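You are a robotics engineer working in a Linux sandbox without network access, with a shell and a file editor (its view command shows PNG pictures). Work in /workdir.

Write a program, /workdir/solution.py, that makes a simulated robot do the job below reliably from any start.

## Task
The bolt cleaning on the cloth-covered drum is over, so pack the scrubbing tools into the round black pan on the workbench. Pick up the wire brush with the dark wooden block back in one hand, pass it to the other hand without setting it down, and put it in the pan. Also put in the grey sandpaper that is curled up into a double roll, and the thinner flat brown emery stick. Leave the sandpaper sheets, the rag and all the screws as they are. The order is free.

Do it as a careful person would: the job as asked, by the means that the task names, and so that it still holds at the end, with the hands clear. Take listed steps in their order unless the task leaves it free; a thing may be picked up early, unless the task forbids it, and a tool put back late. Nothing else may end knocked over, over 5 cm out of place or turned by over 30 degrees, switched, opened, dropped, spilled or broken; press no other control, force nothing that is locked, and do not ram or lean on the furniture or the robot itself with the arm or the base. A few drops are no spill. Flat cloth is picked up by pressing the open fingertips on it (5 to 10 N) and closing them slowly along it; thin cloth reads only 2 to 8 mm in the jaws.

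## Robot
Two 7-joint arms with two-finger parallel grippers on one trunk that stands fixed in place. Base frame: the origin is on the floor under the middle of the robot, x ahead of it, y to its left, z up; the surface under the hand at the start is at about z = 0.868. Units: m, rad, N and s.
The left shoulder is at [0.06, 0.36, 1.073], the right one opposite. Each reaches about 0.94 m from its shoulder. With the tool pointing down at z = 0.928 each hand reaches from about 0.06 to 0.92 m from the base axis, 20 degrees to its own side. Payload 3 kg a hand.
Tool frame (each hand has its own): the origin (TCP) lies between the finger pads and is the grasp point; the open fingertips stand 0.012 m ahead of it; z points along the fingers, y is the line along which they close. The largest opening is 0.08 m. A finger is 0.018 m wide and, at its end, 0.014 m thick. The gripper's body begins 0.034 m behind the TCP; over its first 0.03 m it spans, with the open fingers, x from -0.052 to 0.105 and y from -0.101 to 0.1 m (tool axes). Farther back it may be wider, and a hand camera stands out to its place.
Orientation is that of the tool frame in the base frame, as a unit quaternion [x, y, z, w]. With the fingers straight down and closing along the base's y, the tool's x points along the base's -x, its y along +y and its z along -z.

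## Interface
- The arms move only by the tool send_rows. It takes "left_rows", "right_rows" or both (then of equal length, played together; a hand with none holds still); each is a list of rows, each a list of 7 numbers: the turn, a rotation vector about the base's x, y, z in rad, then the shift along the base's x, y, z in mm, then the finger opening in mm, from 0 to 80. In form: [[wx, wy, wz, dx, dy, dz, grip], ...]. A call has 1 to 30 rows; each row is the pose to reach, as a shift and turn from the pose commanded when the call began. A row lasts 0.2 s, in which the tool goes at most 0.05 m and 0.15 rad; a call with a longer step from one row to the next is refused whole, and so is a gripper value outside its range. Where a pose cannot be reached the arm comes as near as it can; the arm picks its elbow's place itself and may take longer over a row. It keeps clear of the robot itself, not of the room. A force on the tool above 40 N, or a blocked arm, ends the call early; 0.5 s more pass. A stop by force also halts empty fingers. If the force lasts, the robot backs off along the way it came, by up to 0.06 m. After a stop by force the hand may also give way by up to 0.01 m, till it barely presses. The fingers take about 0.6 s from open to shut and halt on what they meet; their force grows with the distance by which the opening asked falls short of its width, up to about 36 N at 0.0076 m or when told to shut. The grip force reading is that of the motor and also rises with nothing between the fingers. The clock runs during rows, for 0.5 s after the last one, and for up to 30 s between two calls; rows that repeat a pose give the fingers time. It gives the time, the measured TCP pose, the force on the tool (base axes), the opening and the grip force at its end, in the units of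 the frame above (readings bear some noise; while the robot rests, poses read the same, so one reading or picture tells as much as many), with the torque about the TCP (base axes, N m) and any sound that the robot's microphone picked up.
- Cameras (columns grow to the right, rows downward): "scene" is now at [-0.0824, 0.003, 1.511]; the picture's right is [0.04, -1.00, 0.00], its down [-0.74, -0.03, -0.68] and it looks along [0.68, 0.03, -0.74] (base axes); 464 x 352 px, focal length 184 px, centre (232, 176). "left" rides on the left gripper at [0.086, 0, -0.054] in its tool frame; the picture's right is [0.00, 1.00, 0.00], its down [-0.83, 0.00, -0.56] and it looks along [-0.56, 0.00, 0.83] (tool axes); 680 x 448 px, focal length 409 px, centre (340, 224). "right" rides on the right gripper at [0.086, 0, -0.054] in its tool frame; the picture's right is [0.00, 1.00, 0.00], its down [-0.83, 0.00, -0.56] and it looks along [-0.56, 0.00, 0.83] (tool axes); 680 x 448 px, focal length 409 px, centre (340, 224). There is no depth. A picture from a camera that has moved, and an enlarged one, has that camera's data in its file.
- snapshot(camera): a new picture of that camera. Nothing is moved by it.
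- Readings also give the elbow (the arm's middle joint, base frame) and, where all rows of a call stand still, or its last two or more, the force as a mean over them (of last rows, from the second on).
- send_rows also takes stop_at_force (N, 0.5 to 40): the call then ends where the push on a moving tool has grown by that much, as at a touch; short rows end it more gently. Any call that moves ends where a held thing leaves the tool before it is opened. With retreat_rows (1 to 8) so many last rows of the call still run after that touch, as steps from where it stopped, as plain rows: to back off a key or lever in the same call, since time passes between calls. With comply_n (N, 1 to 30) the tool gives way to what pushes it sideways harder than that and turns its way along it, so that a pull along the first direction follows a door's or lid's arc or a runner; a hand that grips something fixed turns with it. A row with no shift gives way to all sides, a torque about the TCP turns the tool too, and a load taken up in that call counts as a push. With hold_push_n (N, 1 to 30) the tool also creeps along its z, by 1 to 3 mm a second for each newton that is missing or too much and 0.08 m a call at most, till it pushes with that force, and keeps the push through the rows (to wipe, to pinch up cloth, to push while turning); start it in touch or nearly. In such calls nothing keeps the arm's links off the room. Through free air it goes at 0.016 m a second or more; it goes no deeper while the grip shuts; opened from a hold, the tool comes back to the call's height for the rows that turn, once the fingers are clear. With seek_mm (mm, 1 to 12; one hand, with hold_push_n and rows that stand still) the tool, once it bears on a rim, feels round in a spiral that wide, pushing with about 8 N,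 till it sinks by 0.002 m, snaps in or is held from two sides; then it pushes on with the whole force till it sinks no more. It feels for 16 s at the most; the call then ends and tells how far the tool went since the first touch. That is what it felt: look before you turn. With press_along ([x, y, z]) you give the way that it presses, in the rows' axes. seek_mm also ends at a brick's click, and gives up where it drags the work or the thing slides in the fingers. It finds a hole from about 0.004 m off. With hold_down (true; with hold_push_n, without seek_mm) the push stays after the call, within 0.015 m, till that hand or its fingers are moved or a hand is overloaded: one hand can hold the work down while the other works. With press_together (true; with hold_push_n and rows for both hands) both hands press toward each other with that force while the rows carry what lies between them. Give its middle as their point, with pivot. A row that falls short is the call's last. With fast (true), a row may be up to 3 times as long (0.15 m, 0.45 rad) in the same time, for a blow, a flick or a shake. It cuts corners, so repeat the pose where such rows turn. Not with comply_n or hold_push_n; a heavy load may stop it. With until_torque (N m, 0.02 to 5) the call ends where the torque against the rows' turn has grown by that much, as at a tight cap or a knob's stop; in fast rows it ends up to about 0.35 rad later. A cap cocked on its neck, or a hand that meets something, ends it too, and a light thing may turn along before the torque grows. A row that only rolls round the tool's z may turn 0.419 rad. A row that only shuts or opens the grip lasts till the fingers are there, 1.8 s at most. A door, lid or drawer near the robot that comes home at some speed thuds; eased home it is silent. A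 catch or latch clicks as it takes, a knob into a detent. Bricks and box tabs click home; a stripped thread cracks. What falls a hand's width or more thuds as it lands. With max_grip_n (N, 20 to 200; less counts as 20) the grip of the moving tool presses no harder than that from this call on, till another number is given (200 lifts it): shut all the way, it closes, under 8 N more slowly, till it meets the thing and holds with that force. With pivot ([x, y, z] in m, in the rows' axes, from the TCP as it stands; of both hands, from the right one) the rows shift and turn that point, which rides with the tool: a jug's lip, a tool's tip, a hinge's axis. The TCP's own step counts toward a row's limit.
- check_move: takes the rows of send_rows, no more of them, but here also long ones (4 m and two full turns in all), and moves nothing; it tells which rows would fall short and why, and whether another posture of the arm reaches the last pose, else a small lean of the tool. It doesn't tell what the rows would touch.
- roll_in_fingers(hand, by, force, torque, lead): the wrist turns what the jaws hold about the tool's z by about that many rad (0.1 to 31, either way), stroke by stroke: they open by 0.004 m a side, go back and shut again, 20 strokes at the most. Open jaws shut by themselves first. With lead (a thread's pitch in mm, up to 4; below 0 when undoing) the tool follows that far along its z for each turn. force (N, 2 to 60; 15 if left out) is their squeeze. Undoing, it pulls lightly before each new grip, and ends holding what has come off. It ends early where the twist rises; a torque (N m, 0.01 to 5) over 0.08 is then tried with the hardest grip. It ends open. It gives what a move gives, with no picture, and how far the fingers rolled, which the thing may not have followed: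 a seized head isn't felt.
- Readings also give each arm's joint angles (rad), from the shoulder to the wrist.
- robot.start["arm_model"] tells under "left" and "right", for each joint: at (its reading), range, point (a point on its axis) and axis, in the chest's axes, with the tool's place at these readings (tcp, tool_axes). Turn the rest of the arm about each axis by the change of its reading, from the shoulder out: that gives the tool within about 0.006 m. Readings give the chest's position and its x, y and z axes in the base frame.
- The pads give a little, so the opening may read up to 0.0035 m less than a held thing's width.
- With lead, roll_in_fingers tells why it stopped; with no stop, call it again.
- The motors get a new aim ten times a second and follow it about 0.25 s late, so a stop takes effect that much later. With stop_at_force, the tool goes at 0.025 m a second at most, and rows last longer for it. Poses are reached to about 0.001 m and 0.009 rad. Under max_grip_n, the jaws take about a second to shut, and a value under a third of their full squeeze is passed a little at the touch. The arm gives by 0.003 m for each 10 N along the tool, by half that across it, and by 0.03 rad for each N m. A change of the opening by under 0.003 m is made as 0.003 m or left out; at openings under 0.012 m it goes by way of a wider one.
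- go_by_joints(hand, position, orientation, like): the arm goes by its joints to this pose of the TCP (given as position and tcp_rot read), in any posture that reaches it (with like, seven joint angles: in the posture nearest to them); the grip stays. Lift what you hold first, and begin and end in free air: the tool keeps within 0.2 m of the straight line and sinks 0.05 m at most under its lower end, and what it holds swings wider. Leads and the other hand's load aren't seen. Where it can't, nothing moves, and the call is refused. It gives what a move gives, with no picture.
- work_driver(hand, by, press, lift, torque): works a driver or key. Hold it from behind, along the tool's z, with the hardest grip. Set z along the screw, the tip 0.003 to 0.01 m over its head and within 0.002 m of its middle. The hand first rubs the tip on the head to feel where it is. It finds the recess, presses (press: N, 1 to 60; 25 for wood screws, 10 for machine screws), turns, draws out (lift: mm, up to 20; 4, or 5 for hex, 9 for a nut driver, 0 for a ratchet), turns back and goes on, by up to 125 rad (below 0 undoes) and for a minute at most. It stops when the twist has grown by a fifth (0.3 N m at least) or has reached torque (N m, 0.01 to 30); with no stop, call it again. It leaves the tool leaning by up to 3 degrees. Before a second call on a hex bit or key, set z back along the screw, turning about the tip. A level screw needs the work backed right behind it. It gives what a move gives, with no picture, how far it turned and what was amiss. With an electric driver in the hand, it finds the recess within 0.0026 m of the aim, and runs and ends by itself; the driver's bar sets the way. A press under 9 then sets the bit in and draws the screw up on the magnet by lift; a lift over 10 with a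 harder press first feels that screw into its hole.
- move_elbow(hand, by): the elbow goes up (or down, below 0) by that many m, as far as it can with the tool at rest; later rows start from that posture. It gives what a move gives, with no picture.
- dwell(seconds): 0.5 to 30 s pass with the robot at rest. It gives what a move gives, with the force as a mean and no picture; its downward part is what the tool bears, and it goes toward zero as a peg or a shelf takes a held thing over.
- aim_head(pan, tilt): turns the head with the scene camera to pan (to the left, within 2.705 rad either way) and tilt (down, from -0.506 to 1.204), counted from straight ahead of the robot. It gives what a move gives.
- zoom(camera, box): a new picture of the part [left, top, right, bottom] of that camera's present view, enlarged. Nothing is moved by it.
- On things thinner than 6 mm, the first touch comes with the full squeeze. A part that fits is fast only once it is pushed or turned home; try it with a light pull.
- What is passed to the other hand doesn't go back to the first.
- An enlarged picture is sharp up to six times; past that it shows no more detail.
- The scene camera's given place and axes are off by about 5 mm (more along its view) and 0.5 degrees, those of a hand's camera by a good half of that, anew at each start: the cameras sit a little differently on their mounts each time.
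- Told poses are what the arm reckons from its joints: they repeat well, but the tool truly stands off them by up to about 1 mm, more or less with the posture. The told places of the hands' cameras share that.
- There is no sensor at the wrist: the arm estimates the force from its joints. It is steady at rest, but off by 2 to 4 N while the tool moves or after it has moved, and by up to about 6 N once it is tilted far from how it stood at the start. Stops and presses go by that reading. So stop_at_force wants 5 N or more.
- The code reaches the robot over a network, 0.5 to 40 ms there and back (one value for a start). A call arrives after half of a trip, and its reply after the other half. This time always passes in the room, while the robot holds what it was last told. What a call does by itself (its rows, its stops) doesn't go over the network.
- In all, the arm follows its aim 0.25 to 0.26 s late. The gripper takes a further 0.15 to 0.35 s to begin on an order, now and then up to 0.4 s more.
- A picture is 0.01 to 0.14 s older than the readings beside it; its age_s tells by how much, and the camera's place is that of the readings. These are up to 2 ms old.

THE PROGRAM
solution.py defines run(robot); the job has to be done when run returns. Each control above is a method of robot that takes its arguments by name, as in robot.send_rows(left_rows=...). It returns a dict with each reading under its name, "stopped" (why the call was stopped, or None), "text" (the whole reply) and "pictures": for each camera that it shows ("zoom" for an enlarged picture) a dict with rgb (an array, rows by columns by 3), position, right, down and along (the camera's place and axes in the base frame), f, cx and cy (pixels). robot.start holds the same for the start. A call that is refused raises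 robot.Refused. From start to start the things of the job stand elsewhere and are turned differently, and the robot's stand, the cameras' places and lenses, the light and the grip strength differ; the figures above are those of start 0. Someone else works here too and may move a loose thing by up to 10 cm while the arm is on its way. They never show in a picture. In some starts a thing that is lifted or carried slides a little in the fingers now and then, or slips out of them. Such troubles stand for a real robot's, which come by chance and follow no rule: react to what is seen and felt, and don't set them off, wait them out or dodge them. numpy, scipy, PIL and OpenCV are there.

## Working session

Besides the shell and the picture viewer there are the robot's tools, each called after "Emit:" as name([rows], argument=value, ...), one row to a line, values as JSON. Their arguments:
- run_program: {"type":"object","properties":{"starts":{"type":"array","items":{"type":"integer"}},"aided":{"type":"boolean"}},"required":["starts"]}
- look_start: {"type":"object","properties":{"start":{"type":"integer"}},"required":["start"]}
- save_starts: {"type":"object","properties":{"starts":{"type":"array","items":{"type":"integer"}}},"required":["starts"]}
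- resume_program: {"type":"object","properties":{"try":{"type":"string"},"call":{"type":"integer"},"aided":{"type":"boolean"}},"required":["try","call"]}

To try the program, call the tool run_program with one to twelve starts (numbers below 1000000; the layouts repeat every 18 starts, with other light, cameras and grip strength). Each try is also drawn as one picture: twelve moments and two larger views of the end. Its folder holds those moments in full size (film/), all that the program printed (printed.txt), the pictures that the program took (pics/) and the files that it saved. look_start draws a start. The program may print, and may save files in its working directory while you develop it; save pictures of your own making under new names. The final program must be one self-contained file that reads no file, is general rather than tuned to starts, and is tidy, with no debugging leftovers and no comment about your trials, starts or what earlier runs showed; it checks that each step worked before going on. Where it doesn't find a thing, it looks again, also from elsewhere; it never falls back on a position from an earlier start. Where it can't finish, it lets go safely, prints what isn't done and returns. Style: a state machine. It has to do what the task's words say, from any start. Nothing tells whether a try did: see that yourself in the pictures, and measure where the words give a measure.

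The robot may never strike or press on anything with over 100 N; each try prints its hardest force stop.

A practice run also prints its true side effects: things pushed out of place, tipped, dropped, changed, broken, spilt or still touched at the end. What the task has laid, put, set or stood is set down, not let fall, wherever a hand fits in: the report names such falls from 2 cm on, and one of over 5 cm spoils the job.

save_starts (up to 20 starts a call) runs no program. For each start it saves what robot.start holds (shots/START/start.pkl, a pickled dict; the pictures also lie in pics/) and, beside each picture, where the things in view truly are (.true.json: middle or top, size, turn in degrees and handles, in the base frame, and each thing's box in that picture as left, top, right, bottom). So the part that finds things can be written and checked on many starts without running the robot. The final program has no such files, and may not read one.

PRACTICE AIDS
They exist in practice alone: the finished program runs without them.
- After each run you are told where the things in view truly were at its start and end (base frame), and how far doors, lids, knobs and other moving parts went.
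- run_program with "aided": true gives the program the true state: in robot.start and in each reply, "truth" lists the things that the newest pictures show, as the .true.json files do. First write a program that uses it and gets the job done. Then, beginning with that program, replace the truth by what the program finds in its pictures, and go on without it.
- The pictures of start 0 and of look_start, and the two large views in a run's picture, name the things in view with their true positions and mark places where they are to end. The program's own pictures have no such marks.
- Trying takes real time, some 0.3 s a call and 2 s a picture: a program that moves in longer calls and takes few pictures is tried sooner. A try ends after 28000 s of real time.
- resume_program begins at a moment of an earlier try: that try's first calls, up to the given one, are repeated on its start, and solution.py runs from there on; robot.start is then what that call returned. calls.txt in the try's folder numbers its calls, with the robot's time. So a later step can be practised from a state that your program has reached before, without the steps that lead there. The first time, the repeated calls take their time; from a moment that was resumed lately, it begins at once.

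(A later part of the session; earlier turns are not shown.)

Emit:
run_program(starts=[1009,1010,1011,1012,1013,1014,1015,1016,1017])

```text
start 1009: the program ran to its end; ended at 151 s after 79 calls; force stops 0; side effects: none; picture: runs/037_start1009/film.png
truly, at the start (base frame, m): wire brush middle [0.731, -0.246, 0.893], turned 6.0 degrees; black drain pan middle [0.84, 0.109, 0.901], turned 85.0 degrees; curled sandpaper roll middle [0.512, -0.16, 0.878], turned -56.0 degrees; rolled emery stick middle [0.713, -0.137, 0.874], turned 180.0 degrees; grease tin lid middle [0.665, 0.309, 0.889], turned 90.0 degrees; grease tin middle [0.665, 0.309, 0.878], turned 90.0 degrees; brake pad pin middle [0.394, -0.349, 0.872], turned 158.0 degrees; red trim screw middle [0.429, -0.377, 0.873], turned 111.0 degrees; fairing screw middle [0.406, -0.379, 0.875], turned 89.0 degrees; flange bolt middle [0.426, -0.393, 0.876], turned 63.0 degrees; pan head screw middle [0.425, -0.404, 0.878], turned -129.0 degrees; pan head screw middle [0.444, -0.414, 0.88], turned 32.0 degrees; fairing screw middle [0.432, -0.202, 0.876], turned 90.0 degrees; flange bolt middle [0.423, -0.402, 0.874], turned 125.0 degrees; fairing screw middle [0.409, -0.4, 0.876], turned 97.0 degrees; long bolt middle [0.449, -0.4, 0.873], turned 41.0 degrees
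truly, at the end (base frame, m): wire brush middle [0.84, 0.117, 0.9], turned -6.0 degrees; black drain pan middle [0.839, 0.108, 0.901], turned 85.0 degrees; curled sandpaper roll middle [0.83, 0.062, 0.881], turned -12.0 degrees; rolled emery stick middle [0.852, 0.162, 0.877], turned 165.0 degrees; polish tin lid middle [0.68, 0.434, 0.889], turned 90.0 degrees; polish tin middle [0.68, 0.434, 0.878], turned 90.0 degrees; worn grey sandpaper middle [0.674, -0.354, 0.869], its own corners [[0.747, -0.354, 0.869], [0.721, -0.294, 0.869], [0.609, -0.357, 0.869], [0.621, -0.411, 0.869]], 100% lying open; grey polishing rag middle [0.619, -0.304, 0.881], its own corners [[0.635, -0.362, 0.871], [0.675, -0.285, 0.873], [0.569, -0.287, 0.873], [0.59, -0.343, 0.878]], 100% lying open; square screw tub middle [0.627, -0.486, 0.898], turned 95.0 degrees; grease tin lid middle [0.665, 0.309, 0.889], turned 90.0 degrees; long bolt middle [0.725, -0.473, 0.874], turned 26.0 degrees; grey sandpaper strip middle [0.765, -0.422, 0.869], its own corners [[0.825, -0.424, 0.873], [0.799, -0.378, 0.869], [0.705, -0.422, 0.869], [0.73, -0.464, 0.869]], 100% lying open; steel wash pan middle [0.749, 0.569, 0.898], turned 90.0 degrees; printed cover cloth middle [0.576, -0.338, 0.87], its own corners [[0.807, -0.538, 0.868], [0.799, -0.133, 0.868], [0.329, -0.159, 0.826], [0.391, -0.577, 0.834]], 95% lying open; tan sandpaper strip middle [0.776, -0.445, 0.869], its own corners [[0.814, -0.442, 0.872], [0.807, -0.413, 0.869], [0.735, -0.447, 0.869], [0.748, -0.477, 0.869]], 100% lying open; grease tin middle [0.665, 0.309, 0.878], turned 90.0 degrees
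The emery stick is in the pan.
The sandpaper roll is in the pan.
The wire brush is in the pan.

start 1010: the program ran to its end; ended at 133 s after 79 calls; force stops 0; side effects: none; picture: runs/037_start1010/film.png
truly, at the start (base frame, m): wire brush middle [0.663, -0.147, 0.893], turned 7.0 degrees; black drain pan middle [0.614, 0.216, 0.901], turned 94.0 degrees; curled sandpaper roll middle [0.436, -0.048, 0.878], turned 166.0 degrees; rolled emery stick middle [0.642, -0.038, 0.874], turned -179.0 degrees; square screw tub middle [0.563, -0.389, 0.898], turned 97.0 degrees; worn grey sandpaper middle [0.608, -0.256, 0.869], its own corners [[0.68, -0.255, 0.869], [0.653, -0.195, 0.869], [0.543, -0.26, 0.869], [0.556, -0.314, 0.869]], 100% lying open; long bolt middle [0.661, -0.374, 0.874], turned 27.0 degrees; grey polishing rag middle [0.552, -0.207, 0.881], its own corners [[0.569, -0.264, 0.871], [0.607, -0.187, 0.875], [0.501, -0.191, 0.873], [0.523, -0.247, 0.878]], 99% lying open; grey sandpaper strip middle [0.7, -0.322, 0.869], its own corners [[0.76, -0.323, 0.874], [0.733, -0.277, 0.869], [0.64, -0.324, 0.869], [0.666, -0.365, 0.869]], 100% lying open; tan sandpaper strip middle [0.711, -0.345, 0.869], its own corners [[0.749, -0.342, 0.872], [0.742, -0.312, 0.869], [0.67, -0.348, 0.869], [0.684, -0.377, 0.869]], 100% lying open; printed cover cloth middle [0.509, -0.242, 0.87], its own corners [[0.744, -0.437, 0.868], [0.728, -0.033, 0.869], [0.258, -0.068, 0.826], [0.329, -0.485, 0.834]], 95% lying open; cast alloy bracket middle [0.546, -0.163, 0.878], turned 149.0 degrees; orange fine sandpaper middle [0.494, -0.226, 0.872], its own corners [[0.54, -0.255, 0.869], [0.522, -0.173, 0.869], [0.459, -0.178, 0.888], [0.493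, -0.308, 0.872]], 100% lying open; flange bolt middle [0.506, -0.163, 0.874], turned 167.0 degrees; yellow paper scrap middle [0.548, -0.131, 0.869], its own corners [[0.553, -0.145, 0.869], [0.564, -0.13, 0.869], [0.541, -0.117, 0.869], [0.534, -0.13, 0.869]], 100% lying open
truly, at the end (base frame, m): wire brush middle [0.612, 0.206, 0.9], turned 165.0 degrees; black drain pan middle [0.615, 0.216, 0.901], turned 94.0 degrees; curled sandpaper roll middle [0.599, 0.172, 0.881], turned 163.0 degrees; rolled emery stick middle [0.626, 0.263, 0.877], turned 166.0 degrees; polish tin lid middle [0.597, 0.532, 0.889], turned 91.0 degrees; long bolt middle [0.661, -0.374, 0.874], turned 27.0 degrees; polish tin middle [0.597, 0.532, 0.878], turned 91.0 degrees; square screw tub middle [0.563, -0.389, 0.898], turned 97.0 degrees; steel wash pan middle [0.664, 0.669, 0.898], turned 91.0 degrees; tan sandpaper strip middle [0.711, -0.345, 0.869], its own corners [[0.749, -0.342, 0.872], [0.742, -0.312, 0.869], [0.67, -0.348, 0.869], [0.684, -0.377, 0.869]], 100% lying open; grey sandpaper strip middle [0.7, -0.322, 0.869], its own corners [[0.76, -0.323, 0.874], [0.733, -0.277, 0.869], [0.64, -0.324, 0.869], [0.666, -0.365, 0.869]], 100% lying open; alloy brake lever middle [0.796, 0.494, 0.874], turned 99.0 degrees; grease tin lid middle [0.586, 0.407, 0.889], turned 91.0 degrees; nylon chain guide middle [0.69, 0.397, 0.877], turned 171.0 degrees; grease tin middle [0.586, 0.407, 0.878], turned 91.0 degrees; worn grey sandpaper middle [0.608, -0.256, 0.869], its own corners [[0.68, -0.255, 0.869], [0.653, -0.195, 0.869], [0.543, -0.26, 0.869], [0.556, -0.314, 0.869]], 100% lying open
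The emery stick is in the pan.
The sandpaper roll is in the pan.
The wire brush is in the pan.

start 1011: the program ran to its end; ended at 145 s after 80 calls; force stops 0; side effects: none; picture: runs/037_start1011/film.png
truly, at the start (base frame, m): wire brush middle [0.872, -0.07, 0.893], turned 48.0 degrees; black drain pan middle [0.706, 0.23, 0.901], turned 22.0 degrees; curled sandpaper roll middle [0.68, -0.156, 0.877], turned 26.0 degrees; rolled emery stick middle [0.785, -0.001, 0.874], turned -138.0 degrees; grease tin lid middle [0.452, 0.298, 0.889], turned 132.0 degrees; nylon chain guide middle [0.537, 0.359, 0.877], turned -148.0 degrees; grease tin middle [0.452, 0.298, 0.878], turned 132.0 degrees; fairing screw middle [0.581, -0.223, 0.875], turned 136.0 degrees; fairing screw middle [0.62, -0.238, 0.876], turned 132.0 degrees; alloy brake lever middle [0.554, 0.502, 0.874], turned 140.0 degrees; polish tin lid middle [0.379, 0.401, 0.889], turned 132.0 degrees; polish tin middle [0.379, 0.401, 0.878], turned 132.0 degrees; brake pad pin middle [0.691, -0.373, 0.872], turned -160.0 degrees; flange bolt middle [0.764, -0.185, 0.874], turned -152.0 degrees; round engine cover middle [0.67, 0.552, 0.877], turned 152.0 degrees
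truly, at the end (base frame, m): wire brush middle [0.708, 0.244, 0.899], turned -8.0 degrees; black drain pan middle [0.707, 0.23, 0.901], turned 22.0 degrees; curled sandpaper roll middle [0.715, 0.278, 0.884], turned -10.0 degrees; rolled emery stick middle [0.702, 0.173, 0.877], turned 175.0 degrees; round engine cover middle [0.67, 0.552, 0.877], turned 152.0 degrees; brake pad pin middle [0.691, -0.373, 0.872], turned -160.0 degrees; fairing screw middle [0.719, -0.387, 0.875], turned 131.0 degrees; flange bolt middle [0.744, -0.384, 0.876], turned 105.0 degrees; red trim screw middle [0.735, -0.37, 0.873], turned 153.0 degrees; pan head screw middle [0.75, -0.392, 0.878], turned -87.0 degrees; fairing screw middle [0.735, -0.4, 0.876], turned 139.0 degrees; fairing screw middle [0.72, -0.439, 0.874], turned -98.0 degrees; flange bolt middle [0.747, -0.392, 0.874], turned 167.0 degrees; pan head screw middle [0.771, -0.387, 0.88], turned 74.0 degrees; flange bolt middle [0.748, -0.413, 0.874], turned -60.0 degrees; pan head screw middle [0.767, -0.416, 0.876], turned 62.0 degrees
The emery stick is in the pan.
The sandpaper roll is in the pan.
The wire brush is in the pan.

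start 1012: the program ran to its end; ended at 146 s after 83 calls; force stops 0; side effects: none; picture: runs/037_start1012/film.png
truly, at the start (base frame, m): wire brush middle [0.674, -0.21, 0.893], turned 5.0 degrees; black drain pan middle [0.761, 0.082, 0.901], turned 40.0 degrees; curled sandpaper roll middle [0.38, -0.227, 0.877], turned 148.0 degrees; rolled emery stick middle [0.658, -0.1, 0.874], turned 179.0 degrees; square screw tub middle [0.565, -0.448, 0.898], turned 94.0 degrees; pan head screw middle [0.485, -0.367, 0.872], turned 44.0 degrees; clip nut middle [0.483, -0.385, 0.871], turned 137.0 degrees; hex bolt middle [0.475, -0.344, 0.872], turned 38.0 degrees; printed cover cloth middle [0.517, -0.299, 0.87], its own corners [[0.744, -0.503, 0.868], [0.744, -0.099, 0.869], [0.274, -0.116, 0.826], [0.328, -0.534, 0.834]], 95% lying open; grey polishing rag middle [0.561, -0.266, 0.881], its own corners [[0.576, -0.324, 0.871], [0.617, -0.248, 0.875], [0.511, -0.248, 0.873], [0.531, -0.305, 0.878]], 99% lying open; orange fine sandpaper middle [0.502, -0.282, 0.872], its own corners [[0.547, -0.313, 0.869], [0.532, -0.23, 0.869], [0.47, -0.233, 0.888], [0.498, -0.364, 0.872]], 100% lying open; threaded rod middle [0.543, -0.281, 0.871], turned 22.0 degrees; worn grey sandpaper middle [0.615, -0.317, 0.869], its own corners [[0.688, -0.319, 0.869], [0.663, -0.257, 0.869], [0.55, -0.318, 0.869], [0.561, -0.373, 0.869]], 100% lying open; long bolt middle [0.664, -0.437, 0.874], turned 25.0 degrees; cast alloy bracket middle [0.557, -0.222, 0.878], turned 147.0 degrees; flange bolt middle [0.517, -0.22, 0.874], turned 165.0 degrees
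truly, at the end (base frame, m): wire brush middle [0.757, 0.066, 0.901], turned 165.0 degrees; black drain pan middle [0.76, 0.078, 0.901], turned 40.0 degrees; curled sandpaper roll middle [0.742, 0.029, 0.886], turned 159.0 degrees; rolled emery stick middle [0.771, 0.13, 0.877], turned 166.0 degrees; polish tin lid middle [0.636, 0.471, 0.889], turned 89.0 degrees; grease tin lid middle [0.619, 0.346, 0.889], turned 89.0 degrees; polish tin middle [0.636, 0.471, 0.878], turned 89.0 degrees; long bolt middle [0.664, -0.437, 0.874], turned 25.0 degrees; grey sandpaper strip middle [0.704, -0.387, 0.869], its own corners [[0.764, -0.39, 0.874], [0.74, -0.343, 0.869], [0.644, -0.386, 0.869], [0.669, -0.428, 0.869]], 100% lying open; tan sandpaper strip middle [0.715, -0.41, 0.869], its own corners [[0.753, -0.408, 0.872], [0.747, -0.378, 0.869], [0.674, -0.411, 0.869], [0.686, -0.441, 0.869]], 100% lying open; nylon chain guide middle [0.723, 0.333, 0.877], turned 169.0 degrees; square screw tub middle [0.565, -0.448, 0.898], turned 94.0 degrees; worn grey sandpaper middle [0.615, -0.317, 0.869], its own corners [[0.688, -0.319, 0.869], [0.663, -0.257, 0.869], [0.55, -0.318, 0.869], [0.561, -0.373, 0.869]], 100% lying open; alloy brake lever middle [0.833, 0.425, 0.874], turned 97.0 degrees; grey polishing rag middle [0.561, -0.266, 0.881], its own corners [[0.576, -0.324, 0.871], [0.617, -0.248, 0.873], [0.511, -0.248, 0.873], [0.531, -0.305, 0.878]], 100% lying open; steel wash pan middle [0.708, 0.605, 0.898], turned 89.0 degrees
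The emery stick is in the pan.
The sandpaper roll is in the pan.
The wire brush is in the pan.

start 1013: the program ran to its end; ended at 126 s after 76 calls; force stops 0; side effects: none; picture: runs/037_start1013/film.png
truly, at the start (base frame, m): wire brush middle [0.728, -0.128, 0.893], turned 12.0 degrees; black drain pan middle [0.677, 0.207, 0.901], turned 180.0 degrees; curled sandpaper roll middle [0.574, -0.029, 0.878], turned 87.0 degrees; rolled emery stick middle [0.698, -0.021, 0.874], turned -175.0 degrees; flange bolt middle [0.572, -0.156, 0.874], turned 172.0 degrees; fairing screw middle [0.425, -0.114, 0.876], turned 96.0 degrees; orange fine sandpaper middle [0.566, -0.22, 0.872], its own corners [[0.614, -0.246, 0.869], [0.589, -0.165, 0.869], [0.527, -0.175, 0.888], [0.571, -0.302, 0.872]], 100% lying open; cast alloy bracket middle [0.613, -0.154, 0.878], turned 154.0 degrees; printed cover cloth middle [0.582, -0.235, 0.87], its own corners [[0.832, -0.41, 0.868], [0.783, -0.009, 0.869], [0.318, -0.083, 0.825], [0.423, -0.492, 0.834]], 95% lying open; grey polishing rag middle [0.622, -0.197, 0.881], its own corners [[0.644, -0.253, 0.871], [0.675, -0.172, 0.875], [0.57, -0.185, 0.873], [0.597, -0.239, 0.878]], 99% lying open; hex bolt middle [0.546, -0.285, 0.872], turned 45.0 degrees; red trim screw middle [0.44, -0.288, 0.873], turned 117.0 degrees; threaded rod middle [0.606, -0.214, 0.871], turned 29.0 degrees; long bolt middle [0.538, -0.292, 0.872], turned -143.0 degrees; hex bolt middle [0.525, -0.3, 0.873], turned -168.0 degrees; flange bolt middle [0.439, -0.305, 0.876], turned 68.0 degrees
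truly, at the end (base frame, m): wire brush middle [0.677, 0.218, 0.899], turned -7.0 degrees; black drain pan middle [0.676, 0.206, 0.901], turned -180.0 degrees; curled sandpaper roll middle [0.665, 0.16, 0.88], turned 169.0 degrees; rolled emery stick middle [0.687, 0.252, 0.877], turned 167.0 degrees; square screw tub middle [0.648, -0.377, 0.898], turned 101.0 degrees; polish tin lid middle [0.607, 0.543, 0.889], turned 96.0 degrees; polish tin middle [0.607, 0.543, 0.878], turned 96.0 degrees; long bolt middle [0.745, -0.354, 0.874], turned 32.0 degrees; grease tin lid middle [0.605, 0.418, 0.889], turned 96.0 degrees; nylon chain guide middle [0.71, 0.417, 0.877], turned 176.0 degrees; steel wash pan middle [0.662, 0.685, 0.898], turned 96.0 degrees; grease tin middle [0.605, 0.418, 0.878], turned 96.0 degrees; alloy brake lever middle [0.808, 0.522, 0.874], turned 104.0 degrees; tan sandpaper strip middle [0.792, -0.321, 0.869], its own corners [[0.83, -0.315, 0.872], [0.82, -0.286, 0.869], [0.751, -0.327, 0.869], [0.767, -0.356, 0.869]], 100% lying open; grey sandpaper strip middle [0.779, -0.299, 0.869], its own corners [[0.839, -0.295, 0.873], [0.809, -0.252, 0.869], [0.719, -0.306, 0.869], [0.748, -0.345, 0.869]], 100% lying open; worn grey sandpaper middle [0.682, -0.241, 0.869], its own corners [[0.754, -0.234, 0.869], [0.722, -0.176, 0.869], [0.617, -0.25, 0.869], [0.635, -0.303, 0.869]], 100% lying open
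The emery stick is in the pan.
The sandpaper roll is in the pan.
The wire brush is in the pan.

start 1014: the program ran to its end; ended at 158 s after 79 calls; force stops 0; side effects: none; picture: runs/037_start1014/film.png
truly, at the start (base frame, m): wire brush middle [0.708, -0.206, 0.893], turned 11.0 degrees; black drain pan middle [0.825, 0.113, 0.901], turned -69.0 degrees; curled sandpaper roll middle [0.544, -0.119, 0.877], turned 117.0 degrees; rolled emery stick middle [0.681, -0.098, 0.874], turned -176.0 degrees; flange bolt middle [0.552, -0.23, 0.874], turned 170.0 degrees; cast alloy bracket middle [0.593, -0.229, 0.878], turned 153.0 degrees; grey polishing rag middle [0.601, -0.272, 0.881], its own corners [[0.621, -0.328, 0.871], [0.655, -0.249, 0.875], [0.55, -0.259, 0.873], [0.575, -0.313, 0.878]], 99% lying open; orange fine sandpaper middle [0.544, -0.294, 0.872], its own corners [[0.592, -0.321, 0.869], [0.569, -0.239, 0.869], [0.507, -0.248, 0.888], [0.548, -0.376, 0.872]], 100% lying open; threaded rod middle [0.584, -0.289, 0.871], turned 27.0 degrees; printed cover cloth middle [0.56, -0.309, 0.87], its own corners [[0.806, -0.491, 0.868], [0.766, -0.088, 0.869], [0.3, -0.15, 0.825], [0.395, -0.562, 0.834]], 95% lying open; yellow paper scrap middle [0.593, -0.196, 0.869], its own corners [[0.599, -0.21, 0.869], [0.609, -0.195, 0.869], [0.585, -0.183, 0.869], [0.579, -0.196, 0.869]], 100% lying open; hex bolt middle [0.523, -0.358, 0.872], turned 44.0 degrees; long bolt middle [0.514, -0.365, 0.872], turned -144.0 degrees; hex bolt middle [0.501, -0.373, 0.873], turned -170.0 degrees; pan head screw middle [0.535, -0.38, 0.872], turned 49.0 degrees; pan head screw middle [0.514, -0.394, 0.875], turned 104.0 degrees
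truly, at the end (base frame, m): wire brush middle [0.823, 0.118, 0.9], turned -4.0 degrees; black drain pan middle [0.823, 0.109, 0.901], turned -69.0 degrees; curled sandpaper roll middle [0.816, 0.064, 0.884], turned -10.0 degrees; rolled emery stick middle [0.811, 0.049, 0.877], turned 168.0 degrees; grease tin lid middle [0.6, 0.343, 0.889], turned 95.0 degrees; square screw tub middle [0.622, -0.453, 0.898], turned 100.0 degrees; polish tin lid middle [0.604, 0.468, 0.889], turned 95.0 degrees; nylon chain guide middle [0.704, 0.339, 0.877], turned 175.0 degrees; long bolt middle [0.72, -0.433, 0.874], turned 30.0 degrees; grease tin middle [0.6, 0.343, 0.878], turned 95.0 degrees; worn grey sandpaper middle [0.66, -0.317, 0.869], its own corners [[0.732, -0.312, 0.869], [0.701, -0.254, 0.869], [0.595, -0.325, 0.869], [0.611, -0.378, 0.869]], 100% lying open; polish tin middle [0.604, 0.468, 0.878], turned 95.0 degrees; grey sandpaper strip middle [0.755, -0.378, 0.869], its own corners [[0.815, -0.376, 0.874], [0.786, -0.332, 0.869], [0.695, -0.384, 0.869], [0.723, -0.423, 0.869]], 100% lying open; tan sandpaper strip middle [0.768, -0.4, 0.869], its own corners [[0.806, -0.395, 0.872], [0.797, -0.366, 0.869], [0.727, -0.406, 0.869], [0.742, -0.434, 0.869]], 100% lying open; grey polishing rag middle [0.601, -0.272, 0.881], its own corners [[0.621, -0.328, 0.871], [0.655, -0.248, 0.873], [0.55, -0.259, 0.873], [0.575, -0.313, 0.878]], 100% lying open; alloy brake lever middle [0.805, 0.442, 0.874], turned 103.0 degrees
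The emery stick is in the pan.
The sandpaper roll is in the pan.
The wire brush is in the pan.

start 1015: the program ran to its end; ended at 148 s after 82 calls; force stops 0; side effects: none; picture: runs/037_start1015/film.png
truly, at the start (base frame, m): wire brush middle [0.699, -0.117, 0.893], turned 2.0 degrees; black drain pan middle [0.781, 0.191, 0.901], turned -166.0 degrees; curled sandpaper roll middle [0.54, -0.026, 0.877], turned -162.0 degrees; rolled emery stick middle [0.689, -0.006, 0.874], turned 175.0 degrees; square screw tub middle [0.577, -0.348, 0.898], turned 91.0 degrees; grey polishing rag middle [0.583, -0.166, 0.881], its own corners [[0.595, -0.225, 0.871], [0.64, -0.151, 0.875], [0.535, -0.145, 0.873], [0.551, -0.203, 0.878]], 99% lying open; worn grey sandpaper middle [0.634, -0.22, 0.869], its own corners [[0.707, -0.226, 0.869], [0.685, -0.163, 0.869], [0.569, -0.218, 0.869], [0.577, -0.272, 0.869]], 100% lying open; long bolt middle [0.676, -0.343, 0.874], turned 22.0 degrees; printed cover cloth middle [0.537, -0.196, 0.87], its own corners [[0.752, -0.414, 0.868], [0.775, -0.01, 0.869], [0.305, 0.0, 0.825], [0.335, -0.421, 0.834]], 95% lying open; grey sandpaper strip middle [0.719, -0.295, 0.869], its own corners [[0.779, -0.301, 0.874], [0.757, -0.253, 0.869], [0.659, -0.291, 0.869], [0.681, -0.334, 0.869]], 100% lying open; orange fine sandpaper middle [0.524, -0.179, 0.872], its own corners [[0.567, -0.213, 0.869], [0.557, -0.129, 0.869], [0.494, -0.128, 0.888], [0.515, -0.261, 0.872]], 100% lying open; cast alloy bracket middle [0.582, -0.122, 0.878], turned 144.0 degrees; tan sandpaper strip middle [0.729, -0.318, 0.869], its own corners [[0.767, -0.319, 0.872], [0.762, -0.289, 0.869], [0.687, -0.317, 0.869], [0.698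, -0.348, 0.869]], 100% lying open; flange bolt middle [0.542, -0.117, 0.874], turned 161.0 degrees; yellow paper scrap middle [0.587, -0.09, 0.869], its own corners [[0.591, -0.105, 0.869], [0.603, -0.091, 0.869], [0.581, -0.076, 0.869], [0.573, -0.088, 0.869]], 100% lying open; grease tin lid middle [0.676, 0.441, 0.889], turned 86.0 degrees
truly, at the end (base frame, m): wire brush middle [0.779, 0.2, 0.9], turned 3.0 degrees; black drain pan middle [0.78, 0.191, 0.901], turned -166.0 degrees; curled sandpaper roll middle [0.774, 0.144, 0.88], turned 176.0 degrees; rolled emery stick middle [0.782, 0.249, 0.877], turned 176.0 degrees; polish tin lid middle [0.7, 0.565, 0.889], turned 86.0 degrees; grease tin lid middle [0.676, 0.441, 0.889], turned 86.0 degrees; polish tin middle [0.7, 0.565, 0.878], turned 86.0 degrees; long bolt middle [0.676, -0.343, 0.874], turned 22.0 degrees; square screw tub middle [0.577, -0.348, 0.898], turned 91.0 degrees; grease tin middle [0.676, 0.441, 0.878], turned 86.0 degrees; tan sandpaper strip middle [0.729, -0.319, 0.869], its own corners [[0.767, -0.319, 0.872], [0.762, -0.289, 0.869], [0.687, -0.317, 0.869], [0.698, -0.348, 0.869]], 100% lying open; grey sandpaper strip middle [0.719, -0.295, 0.869], its own corners [[0.779, -0.301, 0.874], [0.757, -0.253, 0.869], [0.659, -0.291, 0.869], [0.681, -0.334, 0.869]], 100% lying open; nylon chain guide middle [0.779, 0.422, 0.877], turned 166.0 degrees; steel wash pan middle [0.78, 0.695, 0.898], turned 86.0 degrees; worn grey sandpaper middle [0.634, -0.22, 0.869], its own corners [[0.707, -0.226, 0.869], [0.685, -0.163, 0.869], [0.569, -0.218, 0.869], [0.577, -0.272, 0.869]], 100% lying open; alloy brake lever middle [0.894, 0.508, 0.874], turned 94.0 degrees
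The emery stick is in the pan.
The sandpaper roll is in the pan.
The wire brush is in the pan.

start 1016: the program ran to its end; ended at 244 s after 138 calls; force stops 0; side effects: none; picture: runs/037_start1016/film.png
truly, at the start (base frame, m): wire brush middle [0.677, -0.347, 0.893], turned 2.0 degrees; black drain pan middle [0.766, -0.031, 0.901], turned -167.0 degrees; curled sandpaper roll middle [0.519, -0.227, 0.877], turned -143.0 degrees; rolled emery stick middle [0.665, -0.236, 0.874], turned 176.0 degrees; pan head screw middle [0.379, -0.496, 0.88], turned 29.0 degrees; hex bolt middle [0.448, -0.483, 0.873], turned -178.0 degrees; red trim screw middle [0.367, -0.458, 0.873], turned 107.0 degrees; long bolt middle [0.386, -0.482, 0.873], turned 37.0 degrees; flange bolt middle [0.363, -0.474, 0.876], turned 59.0 degrees; flange bolt middle [0.428, -0.5, 0.873], turned -98.0 degrees; hex bolt middle [0.472, -0.472, 0.872], turned 36.0 degrees; long bolt middle [0.463, -0.477, 0.872], turned -152.0 degrees; pan head screw middle [0.38, -0.484, 0.872], turned 47.0 degrees; flange bolt middle [0.434, -0.53, 0.877], turned 33.0 degrees; pan head screw middle [0.459, -0.505, 0.875], turned 96.0 degrees; flange bolt middle [0.401, -0.504, 0.873], turned 129.0 degrees
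truly, at the end (base frame, m): wire brush middle [0.679, -0.344, 0.893], turned 4.0 degrees; black drain pan middle [0.766, -0.031, 0.901], turned -167.0 degrees; curled sandpaper roll middle [0.753, 0.013, 0.881], turned -164.0 degrees; rolled emery stick middle [0.78, -0.086, 0.877], turned -165.0 degrees; polish tin lid middle [0.669, 0.335, 0.889], turned 87.0 degrees; polish tin middle [0.669, 0.335, 0.878], turned 87.0 degrees; long bolt middle [0.656, -0.573, 0.874], turned 22.0 degrees; tan sandpaper strip middle [0.709, -0.548, 0.869], its own corners [[0.747, -0.548, 0.872], [0.742, -0.518, 0.869], [0.667, -0.547, 0.869], [0.678, -0.578, 0.869]], 100% lying open; steel wash pan middle [0.747, 0.466, 0.898], turned 87.0 degrees; grey sandpaper strip middle [0.699, -0.524, 0.869], its own corners [[0.759, -0.53, 0.873], [0.736, -0.482, 0.869], [0.639, -0.521, 0.869], [0.661, -0.564, 0.869]], 100% lying open; square screw tub middle [0.557, -0.579, 0.898], turned 92.0 degrees; worn grey sandpaper middle [0.613, -0.451, 0.869], its own corners [[0.685, -0.456, 0.869], [0.663, -0.393, 0.869], [0.548, -0.449, 0.869], [0.557, -0.504, 0.869]], 100% lying open; grease tin lid middle [0.646, 0.211, 0.889], turned 87.0 degrees; grease tin middle [0.646, 0.211, 0.878], turned 87.0 degrees; grey polishing rag middle [0.562, -0.397, 0.88], its own corners [[0.573, -0.457, 0.872], [0.619, -0.381, 0.871], [0.512, -0.377, 0.873], [0.529, -0.435, 0.878]], 100% lying open; nylon chain guide middle [0.749, 0.193, 0.877], turned 167.0 degrees
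show: the left hand fell short of its aim
show: the left hand fell short of its aim
show: the left hand fell short of its aim
show: the left hand fell short of its aim
show: the left hand fell short of its aim
show: the left hand fell short of its aim
show: the left hand fell short of its aim
show: the left hand fell short of its aim
show: the left hand fell short of its aim
show: the left hand fell short of its aim
show: the left hand fell short of its aim
show: the left hand fell short of its aim
The emery stick is in the pan.
The sandpaper roll is in the pan.
Not done: the wire brush is not in the pan.
Not done: the wire brush was not passed to the other hand.

start 1017: the program ran to its end; ended at 154 s after 84 calls; force stops 0; side effects: none; picture: runs/037_start1017/film.png
truly, at the start (base frame, m): wire brush middle [0.728, -0.251, 0.893], turned 2.0 degrees; black drain pan middle [0.824, 0.031, 0.901], turned 157.0 degrees; curled sandpaper roll middle [0.537, -0.127, 0.877], turned -54.0 degrees; rolled emery stick middle [0.718, -0.14, 0.874], turned 175.0 degrees; grease tin lid middle [0.705, 0.308, 0.889], turned 86.0 degrees; grease tin middle [0.705, 0.308, 0.878], turned 86.0 degrees; grey polishing rag middle [0.612, -0.3, 0.881], its own corners [[0.623, -0.359, 0.871], [0.669, -0.285, 0.875], [0.563, -0.279, 0.873], [0.58, -0.337, 0.878]], 99% lying open; orange fine sandpaper middle [0.552, -0.313, 0.872], its own corners [[0.595, -0.346, 0.869], [0.585, -0.263, 0.869], [0.522, -0.261, 0.888], [0.543, -0.395, 0.872]], 100% lying open; printed cover cloth middle [0.566, -0.33, 0.87], its own corners [[0.781, -0.547, 0.868], [0.804, -0.143, 0.869], [0.333, -0.133, 0.825], [0.364, -0.555, 0.834]], 95% lying open; hex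 bolt middle [0.522, -0.373, 0.872], turned 35.0 degrees; threaded rod middle [0.593, -0.314, 0.871], turned 18.0 degrees; flange bolt middle [0.57, -0.251, 0.874], turned 161.0 degrees; long bolt middle [0.512, -0.379, 0.872], turned -153.0 degrees; hex bolt middle [0.498, -0.385, 0.873], turned -178.0 degrees; pan head screw middle [0.53, -0.396, 0.872], turned 41.0 degrees; cast alloy bracket middle [0.61, -0.256, 0.878], turned 144.0 degrees
truly, at the end (base frame, m): wire brush middle [0.825, 0.04, 0.9], turned -14.0 degrees; black drain pan middle [0.823, 0.031, 0.901], turned 156.0 degrees; curled sandpaper roll middle [0.808, -0.013, 0.881], turned -18.0 degrees; rolled emery stick middle [0.843, 0.08, 0.877], turned 158.0 degrees; polish tin lid middle [0.728, 0.431, 0.889], turned 86.0 degrees; grease tin lid middle [0.705, 0.308, 0.889], turned 86.0 degrees; polish tin middle [0.728, 0.431, 0.878], turned 86.0 degrees; grease tin middle [0.705, 0.308, 0.878], turned 86.0 degrees; worn grey sandpaper middle [0.663, -0.354, 0.869], its own corners [[0.735, -0.36, 0.869], [0.714, -0.297, 0.869], [0.597, -0.352, 0.869], [0.606, -0.406, 0.869]], 100% lying open; grey polishing rag middle [0.612, -0.3, 0.881], its own corners [[0.623, -0.359, 0.871], [0.669, -0.285, 0.873], [0.563, -0.279, 0.873], [0.58, -0.337, 0.878]], 100% lying open; square screw tub middle [0.605, -0.482, 0.898], turned 91.0 degrees; long bolt middle [0.705, -0.477, 0.874], turned 22.0 degrees; grey sandpaper strip middle [0.748, -0.429, 0.869], its own corners [[0.807, -0.435, 0.874], [0.786, -0.387, 0.869], [0.688, -0.425, 0.869], [0.71, -0.468, 0.869]], 100% lying open; tan sandpaper strip middle [0.757, -0.452, 0.869], its own corners [[0.795, -0.453, 0.872], [0.791, -0.423, 0.869],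 [0.716, -0.451, 0.869], [0.727, -0.482, 0.869]], 100% lying open; printed cover cloth middle [0.566, -0.33, 0.87], its own corners [[0.781, -0.547, 0.868], [0.804, -0.143, 0.868], [0.333, -0.134, 0.825], [0.364, -0.555, 0.834]], 95% lying open; cast alloy bracket middle [0.61, -0.256, 0.878], turned 144.0 degrees
The emery stick is in the pan.
The sandpaper roll is in the pan.
The wire brush is in the pan.
```

View /workdir/runs/037_start1016/film.png

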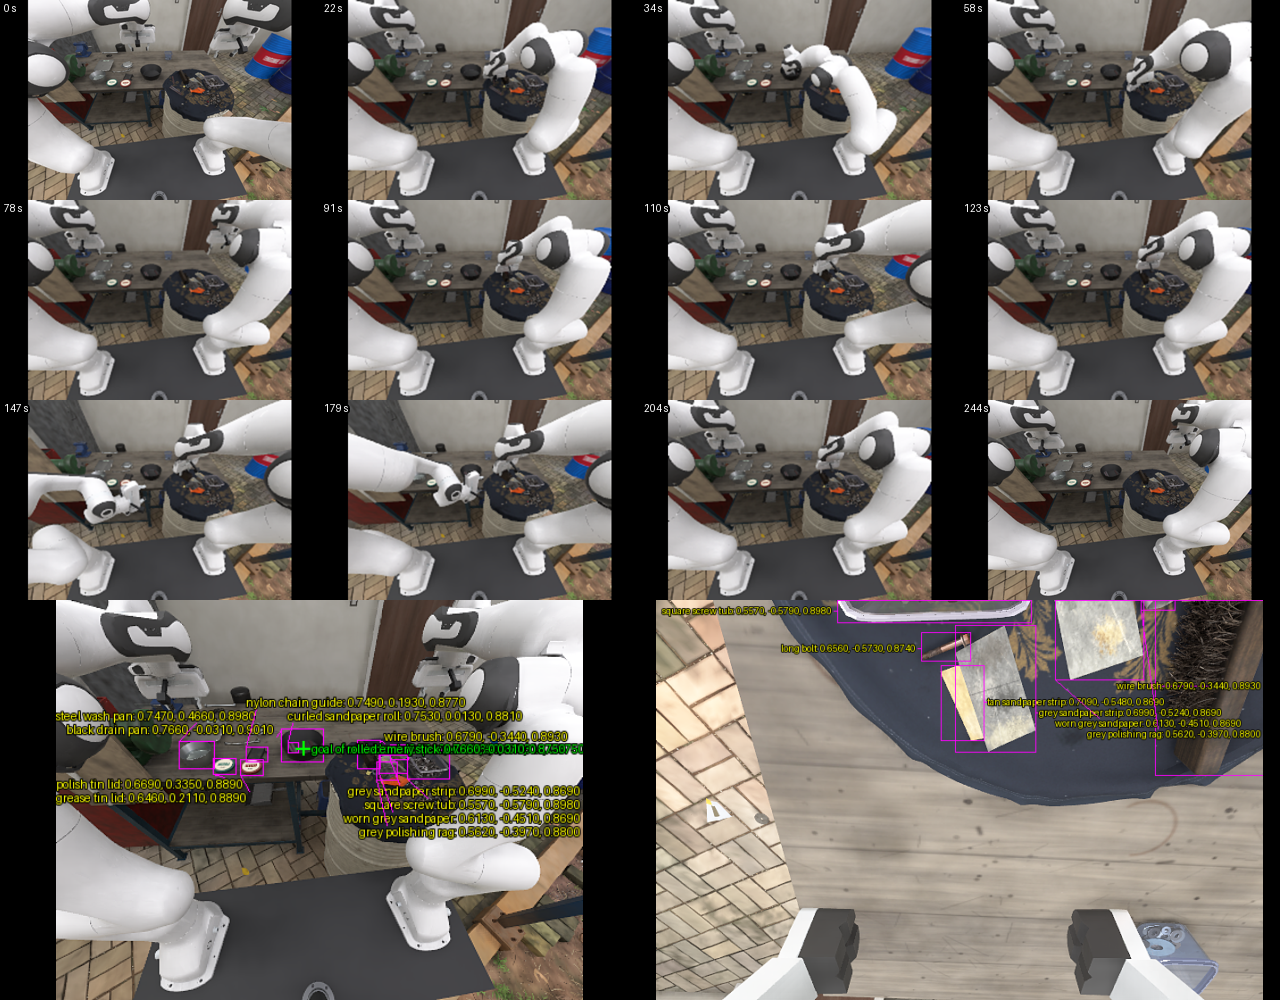

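```bash
cd /workdir && ls runs/037_start1016 && cut -c1-260 runs/037_start1016/calls.txt | sed -n 40,100p; ls dev; cat build.sh; wc -l dev/p*.py
```

```text
calls.txt
film
film.png
pics
printed.txt
solution.py
40 72.7 s send_rows
41 74.0 s send_rows
42 75.1 s send_rows
43 75.1 s snapshot
44 77.8 s go_by_joints
45 79.7 s send_rows
46 79.7 s snapshot
47 82.2 s send_rows
48 82.2 s snapshot
49 86.0 s send_rows
50 87.1 s send_rows
51 88.9 s send_rows
52 89.8 s send_rows
53 91.1 s send_rows
54 92.0 s send_rows
55 97.1 s send_rows
56 98.2 s send_rows
57 99.4 s send_rows
58 100.5 s send_rows
59 102.0 s move_elbow
60 103.3 s send_rows
61 104.4 s send_rows
62 105.9 s move_elbow
63 110.4 s go_by_joints
64 112.7 s send_rows
65 116.8 s send_rows
66 118.0 s send_rows
67 119.3 s send_rows
68 120.7 s send_rows
69 120.7 s snapshot
70 123.1 s send_rows
71 123.1 s snapshot
72 126.8 s send_rows
73 127.9 s send_rows
74 129.7 s send_rows
75 130.6 s send_rows
76 131.9 s send_rows
77 133.0 s send_rows
78 138.3 s send_rows
79 139.4 s send_rows
80 140.5 s send_rows
81 141.6 s send_rows
82 143.1 s move_elbow
83 144.4 s send_rows
84 145.5 s send_rows
85 147.0 s move_elbow
86 151.4 s go_by_joints
87 153.8 s send_rows
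88 157.9 s send_rows
89 159.0 s send_rows
90 160.3 s send_rows
91 161.7 s send_rows
92 161.8 s snapshot
93 164.0 s send_rows
94 164.0 s snapshot
95 167.7 s send_rows
96 168.8 s send_rows
97 170.4 s send_rows
98 171.3 s send_rows
99 172.6 s send_rows
100 173.5 s send_rows
data.py
ed.py
elb.py
exp_lean.py
exp_stick.py
fk.py
hook_drop.py
hook_log.py
hook_move.py
hook_tmp.py
lib0.py
lk.py
mkdrop.sh
mont.py
optb.py
p0_head.py
p1_geo.py
p2_vision.py
p3_plan.py
p4_arms.py
p5_job.py
show.py
showb.py
summ.py
tbrush.py
tcase.py
tedge.py
thold.py
thold2.py
tmc.py
tmeas.py
tpan.py
tplan.py
trim.py
tvis.py
tvis_rep.py
util.py
#!/bin/bash
cd /workdir/dev
case $1 in
 truth) cat p0_head.py p1_geo.py p3_plan.py p4_arms.py p5_job.py hook_log.py hook_truth.py;;
 dev) cat p0_head.py p1_geo.py p2_vision.py p3_plan.py p4_arms.py p5_job.py hook_log.py ${2:+$2};;
 final) cat p0_head.py p1_geo.py p2_vision.py p3_plan.py p4_arms.py p5_job.py;;
esac > ../solution.py
python3 -m py_compile ../solution.py
   92 dev/p0_head.py
  143 dev/p1_geo.py
  430 dev/p2_vision.py
  430 dev/p3_plan.py
  179 dev/p4_arms.py
  447 dev/p5_job.py
 1721 total
```

```bash
cd /workdir && cat dev/p0_head.py dev/p4_arms.py
```

```text
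"""Pack the wire brush, the sandpaper roll and the emery stick into the black pan.

The roll and the stick are set down along the two sides of the pan. The brush is then
picked up, passed between the facing hands and set down in the lane left between them.
Lengths are in m and angles in rad; a pose is a 4 x 4 matrix in the base frame.
"""
from collections import Counter
from dataclasses import astuple, dataclass, replace
from enum import Enum, IntEnum, auto

import cv2
import numpy as np
from scipy import ndimage
from scipy.spatial.transform import Rotation


# ---------------------------------------------------------------- the things

BENCH_Z = 0.868
CLOTH_Z = BENCH_Z + 0.001
CLUTTER_Z = BENCH_Z + 0.035
PAN_FLOOR_Z = BENCH_Z + 0.004
PAN_RIM_Z = BENCH_Z + 0.066
PAN_FLOOR_RADIUS = 0.088
PAN_RIM_RADIUS = 0.105
BLOCK_THICKNESS = 0.022
BRISTLE_SPAN = (-0.080, 0.028)


@dataclass(frozen=True)
class Kind:
    name: str
    length: float
    width: float
    height: float
    squeeze: float = 0
    held_gap: tuple = ()


ROLL = Kind("sandpaper roll", 0.123, 0.029, 0.017, 20, (0.010, 0.034))
STICK = Kind("emery stick", 0.102, 0.017, 0.009, 20, (0.005, 0.023))
BRUSH = Kind("wire brush", 0.170, 0.051, 0.048, 200, (0.016, 0.060))
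PAN = Kind("black pan", 2 * PAN_RIM_RADIUS, 2 * PAN_RIM_RADIUS, PAN_RIM_Z - BENCH_Z)
KINDS = (STICK, ROLL, BRUSH)


class Bristles(IntEnum):
    """Where the brush's bristles point, seen along it towards its bare end, which is its own +x."""
    NONE, LEFT, RIGHT, UP, DOWN = 0, 1, -1, 2, -2

    @property
    def side(self):
        return int(self) if abs(self) == 1 else 0

    @property
    def roll(self):
        return np.arctan2(int(self / 2), self.side)


@dataclass(frozen=True, eq=False)
class Spot:
    """A thing at rest on something of height base."""
    kind: Kind
    xy: np.ndarray
    yaw: float
    base: float = CLOTH_Z
    bristles: Bristles = Bristles.NONE

    @property
    def pose(self):
        return make_pose([*self.xy, self.base + self.kind.height / 2], turn_about("z", self.yaw))

    def is_near(self, other, distance, angle):
        turn = wrap(self.yaw - other.yaw, 2 * np.pi if self.bristles.side else np.pi)
        apart = np.linalg.norm(self.local(other.xy) / [1.5, 1])
        same_lie = self.bristles is other.bristles and abs(self.base - other.base) < distance
        return same_lie and apart < distance and abs(turn) < angle

    def local(self, points):
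        """The x and y of points in the thing's own axes."""
        return (points[..., :2] - self.xy) @ turn_about("z", self.yaw)[:2, :2]


def footprint(kind, bristles):
    """The rectangles (x0, x1, y0, y1) that a thing covers, in its own axes."""
    x, y = kind.length / 2, kind.width / 2
    if not bristles.side:
        return [(-x, x, -y, y)]
    back, face, tips = bristles.side * np.array([-y, BLOCK_THICKNESS - y, y])
    return [(-x, x, *sorted((back, face))), (*BRISTLE_SPAN, *sorted((face, tips)))]


# ---------------------------------------------------------------- the arms

FAST, CAREFUL, SLOW, CREEP = 0.045, 0.025, 0.005, 0.002
TURN_PER_ROW = 0.13
ROWS_PER_CALL = 30
ANYWHERE_NEAR = np.inf
FREE_AIR_Z = TRAVEL_Z + 0.05


class Trouble(Exception):
    """A step did not go as planned."""


class OutOfReach(Trouble):
    """An arm could not follow its route."""


def swing_and_yaw(hand, pose):
    """A tool's lean from straight down, and its yaw, unwrapped within the last joint's range."""
    z = pose[:3, 2]
    swing = unit(np.cross(-UP, z)) * np.arccos(np.clip(-z[2], -1, 1))
    x = Rotation.from_rotvec(-swing).apply(pose[:3, 0])
    expected = azimuth(hand, pose[:2, 3]) + SIDE[hand] * posture(hand, pose)[1]
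    return swing, expected + wrap(np.arctan2(-x[1], -x[0]) - expected)


def steps_between(hand, start, end, stride):
    (swing0, yaw0), (swing1, yaw1) = swing_and_yaw(hand, start), swing_and_yaw(hand, end)
    shift = end[:3, 3] - start[:3, 3]
    turn = np.linalg.norm(swing1 - swing0) + abs(yaw1 - yaw0)
    count = int(np.ceil(max(np.linalg.norm(shift) / stride, turn / TURN_PER_ROW, 1e-3)))
    part = np.arange(1, count + 1) / count
    swings = Rotation.from_rotvec(swing0 + part[:, None] * (swing1 - swing0)).as_matrix()
    return list(make_pose(start[:3, 3] + part[:, None] * shift,
                          swings @ tool_rotation(yaw0 + part * (yaw1 - yaw0))))


class Arms:
    """Moves the hands to absolute poses and watches what they hold."""

    def __init__(self, robot):
        self.robot = robot
        self.reading = robot.start
        self.aim = {hand: self.pose(hand) for hand in HANDS}
        self.opening = dict.fromkeys(HANDS, MAX_OPENING)
        self.holds = {}

    def pose(self, hand):
        rotation = Rotation.from_quat(self.reading[f"{hand}_tcp_rot"]).as_matrix()
        return make_pose(self.reading[f"{hand}_position"], rotation)

    def gap(self, hand):
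        return self.reading[f"{hand}_finger_gap"]

    def grips(self, hand, kind):
        return kind.held_gap[0] < self.gap(hand) < kind.held_gap[1] and self.reading[f"{hand}_grip_force"] > 4

    def _row(self, hand, pose):
        aim = self.aim[hand]
        turn = Rotation.from_matrix(pose[:3, :3] @ aim[:3, :3].T).as_rotvec()
        return [float(value) for value in (*turn, *(pose[:3, 3] - aim[:3, 3]) * 1000, self.opening[hand] * 1000)]

    def _send(self, steps, **options):
        rows = {f"{hand}_rows": [self._row(hand, pose) for pose in poses] for hand, poses in steps.items()}
        self.reading = self.robot.send_rows(**rows, **options)
        stopped = self.reading["stopped"]
        for hand, poses in steps.items():
            reached = self.pose(hand)
            distance, angle = difference(reached, poses[-1])
            if stopped or distance > 0.005 or angle > 0.03:
                self.aim[hand] = reached
            else:
                self.aim[hand] = make_pose(0.7 * poses[-1][:3, 3] + 0.3 * reached[:3, 3], poses[-1][:3, :3])
        self._check_holds()
        return stopped

    def _check_holds(self):
        for hand, hold in self.holds.items():
            if not self.grips(hand, hold.kind):
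                raise Trouble(f"the {hold.kind.name} left the {hand} hand")

    def _follow(self, routes, stride, **options):
        steps = {hand: [pose for start, end in zip([self.aim[hand], *route], route)
                        for pose in steps_between(hand, start, end, stride)] for hand, route in routes.items()}
        count = max(len(poses) for poses in steps.values())
        for first in range(0, count, ROWS_PER_CALL):
            indices = range(first, min(first + ROWS_PER_CALL, count))
            stopped = self._send({hand: [poses[min(i, len(poses) - 1)] for i in indices]
                                  for hand, poses in steps.items()}, **options)
            if stopped:
                return stopped
        return None

    def _shortfall(self, routes, tolerance):
        """The first hand that is not at its route's end, or None."""
        for hand, route in routes.items():
            distance, angle = difference(self.pose(hand), route[-1])
            if distance > tolerance or angle > 10 * tolerance:
                return hand
        return None

    def move(self, routes, stride=None, tolerance=0.008):
        """Take each hand of routes through its poses; raises Trouble if one does not get there."""
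        stride = stride or (CAREFUL if self.holds else FAST)
        stopped = self._follow(routes, stride)
        if stopped:
            raise Trouble(stopped)
        hand = self._shortfall(routes, tolerance)
        if hand:
            raise OutOfReach(f"the {hand} hand fell short of its aim")

    def raise_elbow(self, hand):
        """Bring an elbow that has drifted sideways back up, where the arm has most room to move."""
        if elbow_swivel(hand, self.pose(hand), self.reading[f"{hand}_elbow"]) > 0.35:
            self.reading = self.robot.move_elbow(hand=hand, by=0.3)
            self.aim[hand] = self.pose(hand)

    def is_wound(self, hand):
        """Row by row the upper arm turns about itself, until the elbow would swing outward."""
        return abs(self.reading[f"{hand}_joint angles"][2]) > 0.35

    def go_upright(self, hand, position):
        """Take an empty hand, fingers down, to a position with the arm in an upright plane."""
        pose, turn = make_pose(position, tool_rotation(0.0)), -float(azimuth(hand, position))
        if self.aim[hand][2, 3] < FREE_AIR_Z - 0.005:
            self.move({hand: [at_height(self.aim[hand], FREE_AIR_Z)]}, CAREFUL, ANYWHERE_NEAR)
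        try:
            self.reading = self.robot.go_by_joints(hand=hand, position=pose[:3, 3].tolist(), orientation=[0, 1, 0, 0],
                                                   like=[turn, 0.2, 0, 1.6, 0, 1.35, turn])
        except self.robot.Refused:
            self.move({hand: [pose]}, tolerance=ANYWHERE_NEAR)
            self.raise_elbow(hand)
        self.aim[hand] = self.pose(hand)
        self._check_holds()

    def feel(self, hand, pose, force=5, stride=CREEP):
        """Go towards pose until something is touched; tells whether it was."""
        return bool(self._follow({hand: [pose]}, stride, stop_at_force=force))

    def route_over(self, hand, *poses):
        """A route through the poses that crosses above everything on the drum and the bench."""
        ends = (self.aim[hand], *poses)
        lifted = [at_height(pose, max(pose[2, 3], TRAVEL_Z)) for pose in ends]
        return (lifted if self.aim[hand][2, 3] < TRAVEL_Z - 0.005 else lifted[1:]) + (
            [poses[-1]] if poses[-1][2, 3] < TRAVEL_Z - 1e-6 else [])

    def withdraw(self, hand):
        """Leave the work: straight up from a low pose, straight back from a level one."""
        aim = self.aim[hand]
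        if aim[2, 3] < TRAVEL_Z - 0.005:
            self.move({hand: [at_height(aim, TRAVEL_Z)]}, CAREFUL, tolerance=0.03)
        elif abs(aim[2, 2]) < 0.3:
            self.move({hand: [backed_off(aim, 0.06)]}, CAREFUL, tolerance=0.06)

    def set_opening(self, hand, opening, **options):
        self.opening[hand] = min(opening, MAX_OPENING)
        self._send({hand: [self.aim[hand]]}, **options)

    def shut(self, hand, kind):
        """Shut the fingers; tells whether the thing is between them."""
        self.set_opening(hand, 0, max_grip_n=kind.squeeze)
        self._send({hand: [self.aim[hand]] * 2})
        return self.grips(hand, kind)

    def take_over(self, hold):
        """Shut one hand on what the other holds, and open that one if it worked; tells whether it did."""
        given = self.holds.pop(OTHER[hold.hand])
        if not self.shut(hold.hand, hold.kind):
            self.holds[given.hand] = given
            return False
        self.holds[hold.hand] = hold
        self.set_opening(given.hand, MAX_OPENING)
        return True

    def release(self, hand, opening):
        self.holds.pop(hand, None)
        self.set_opening(hand, opening)
```

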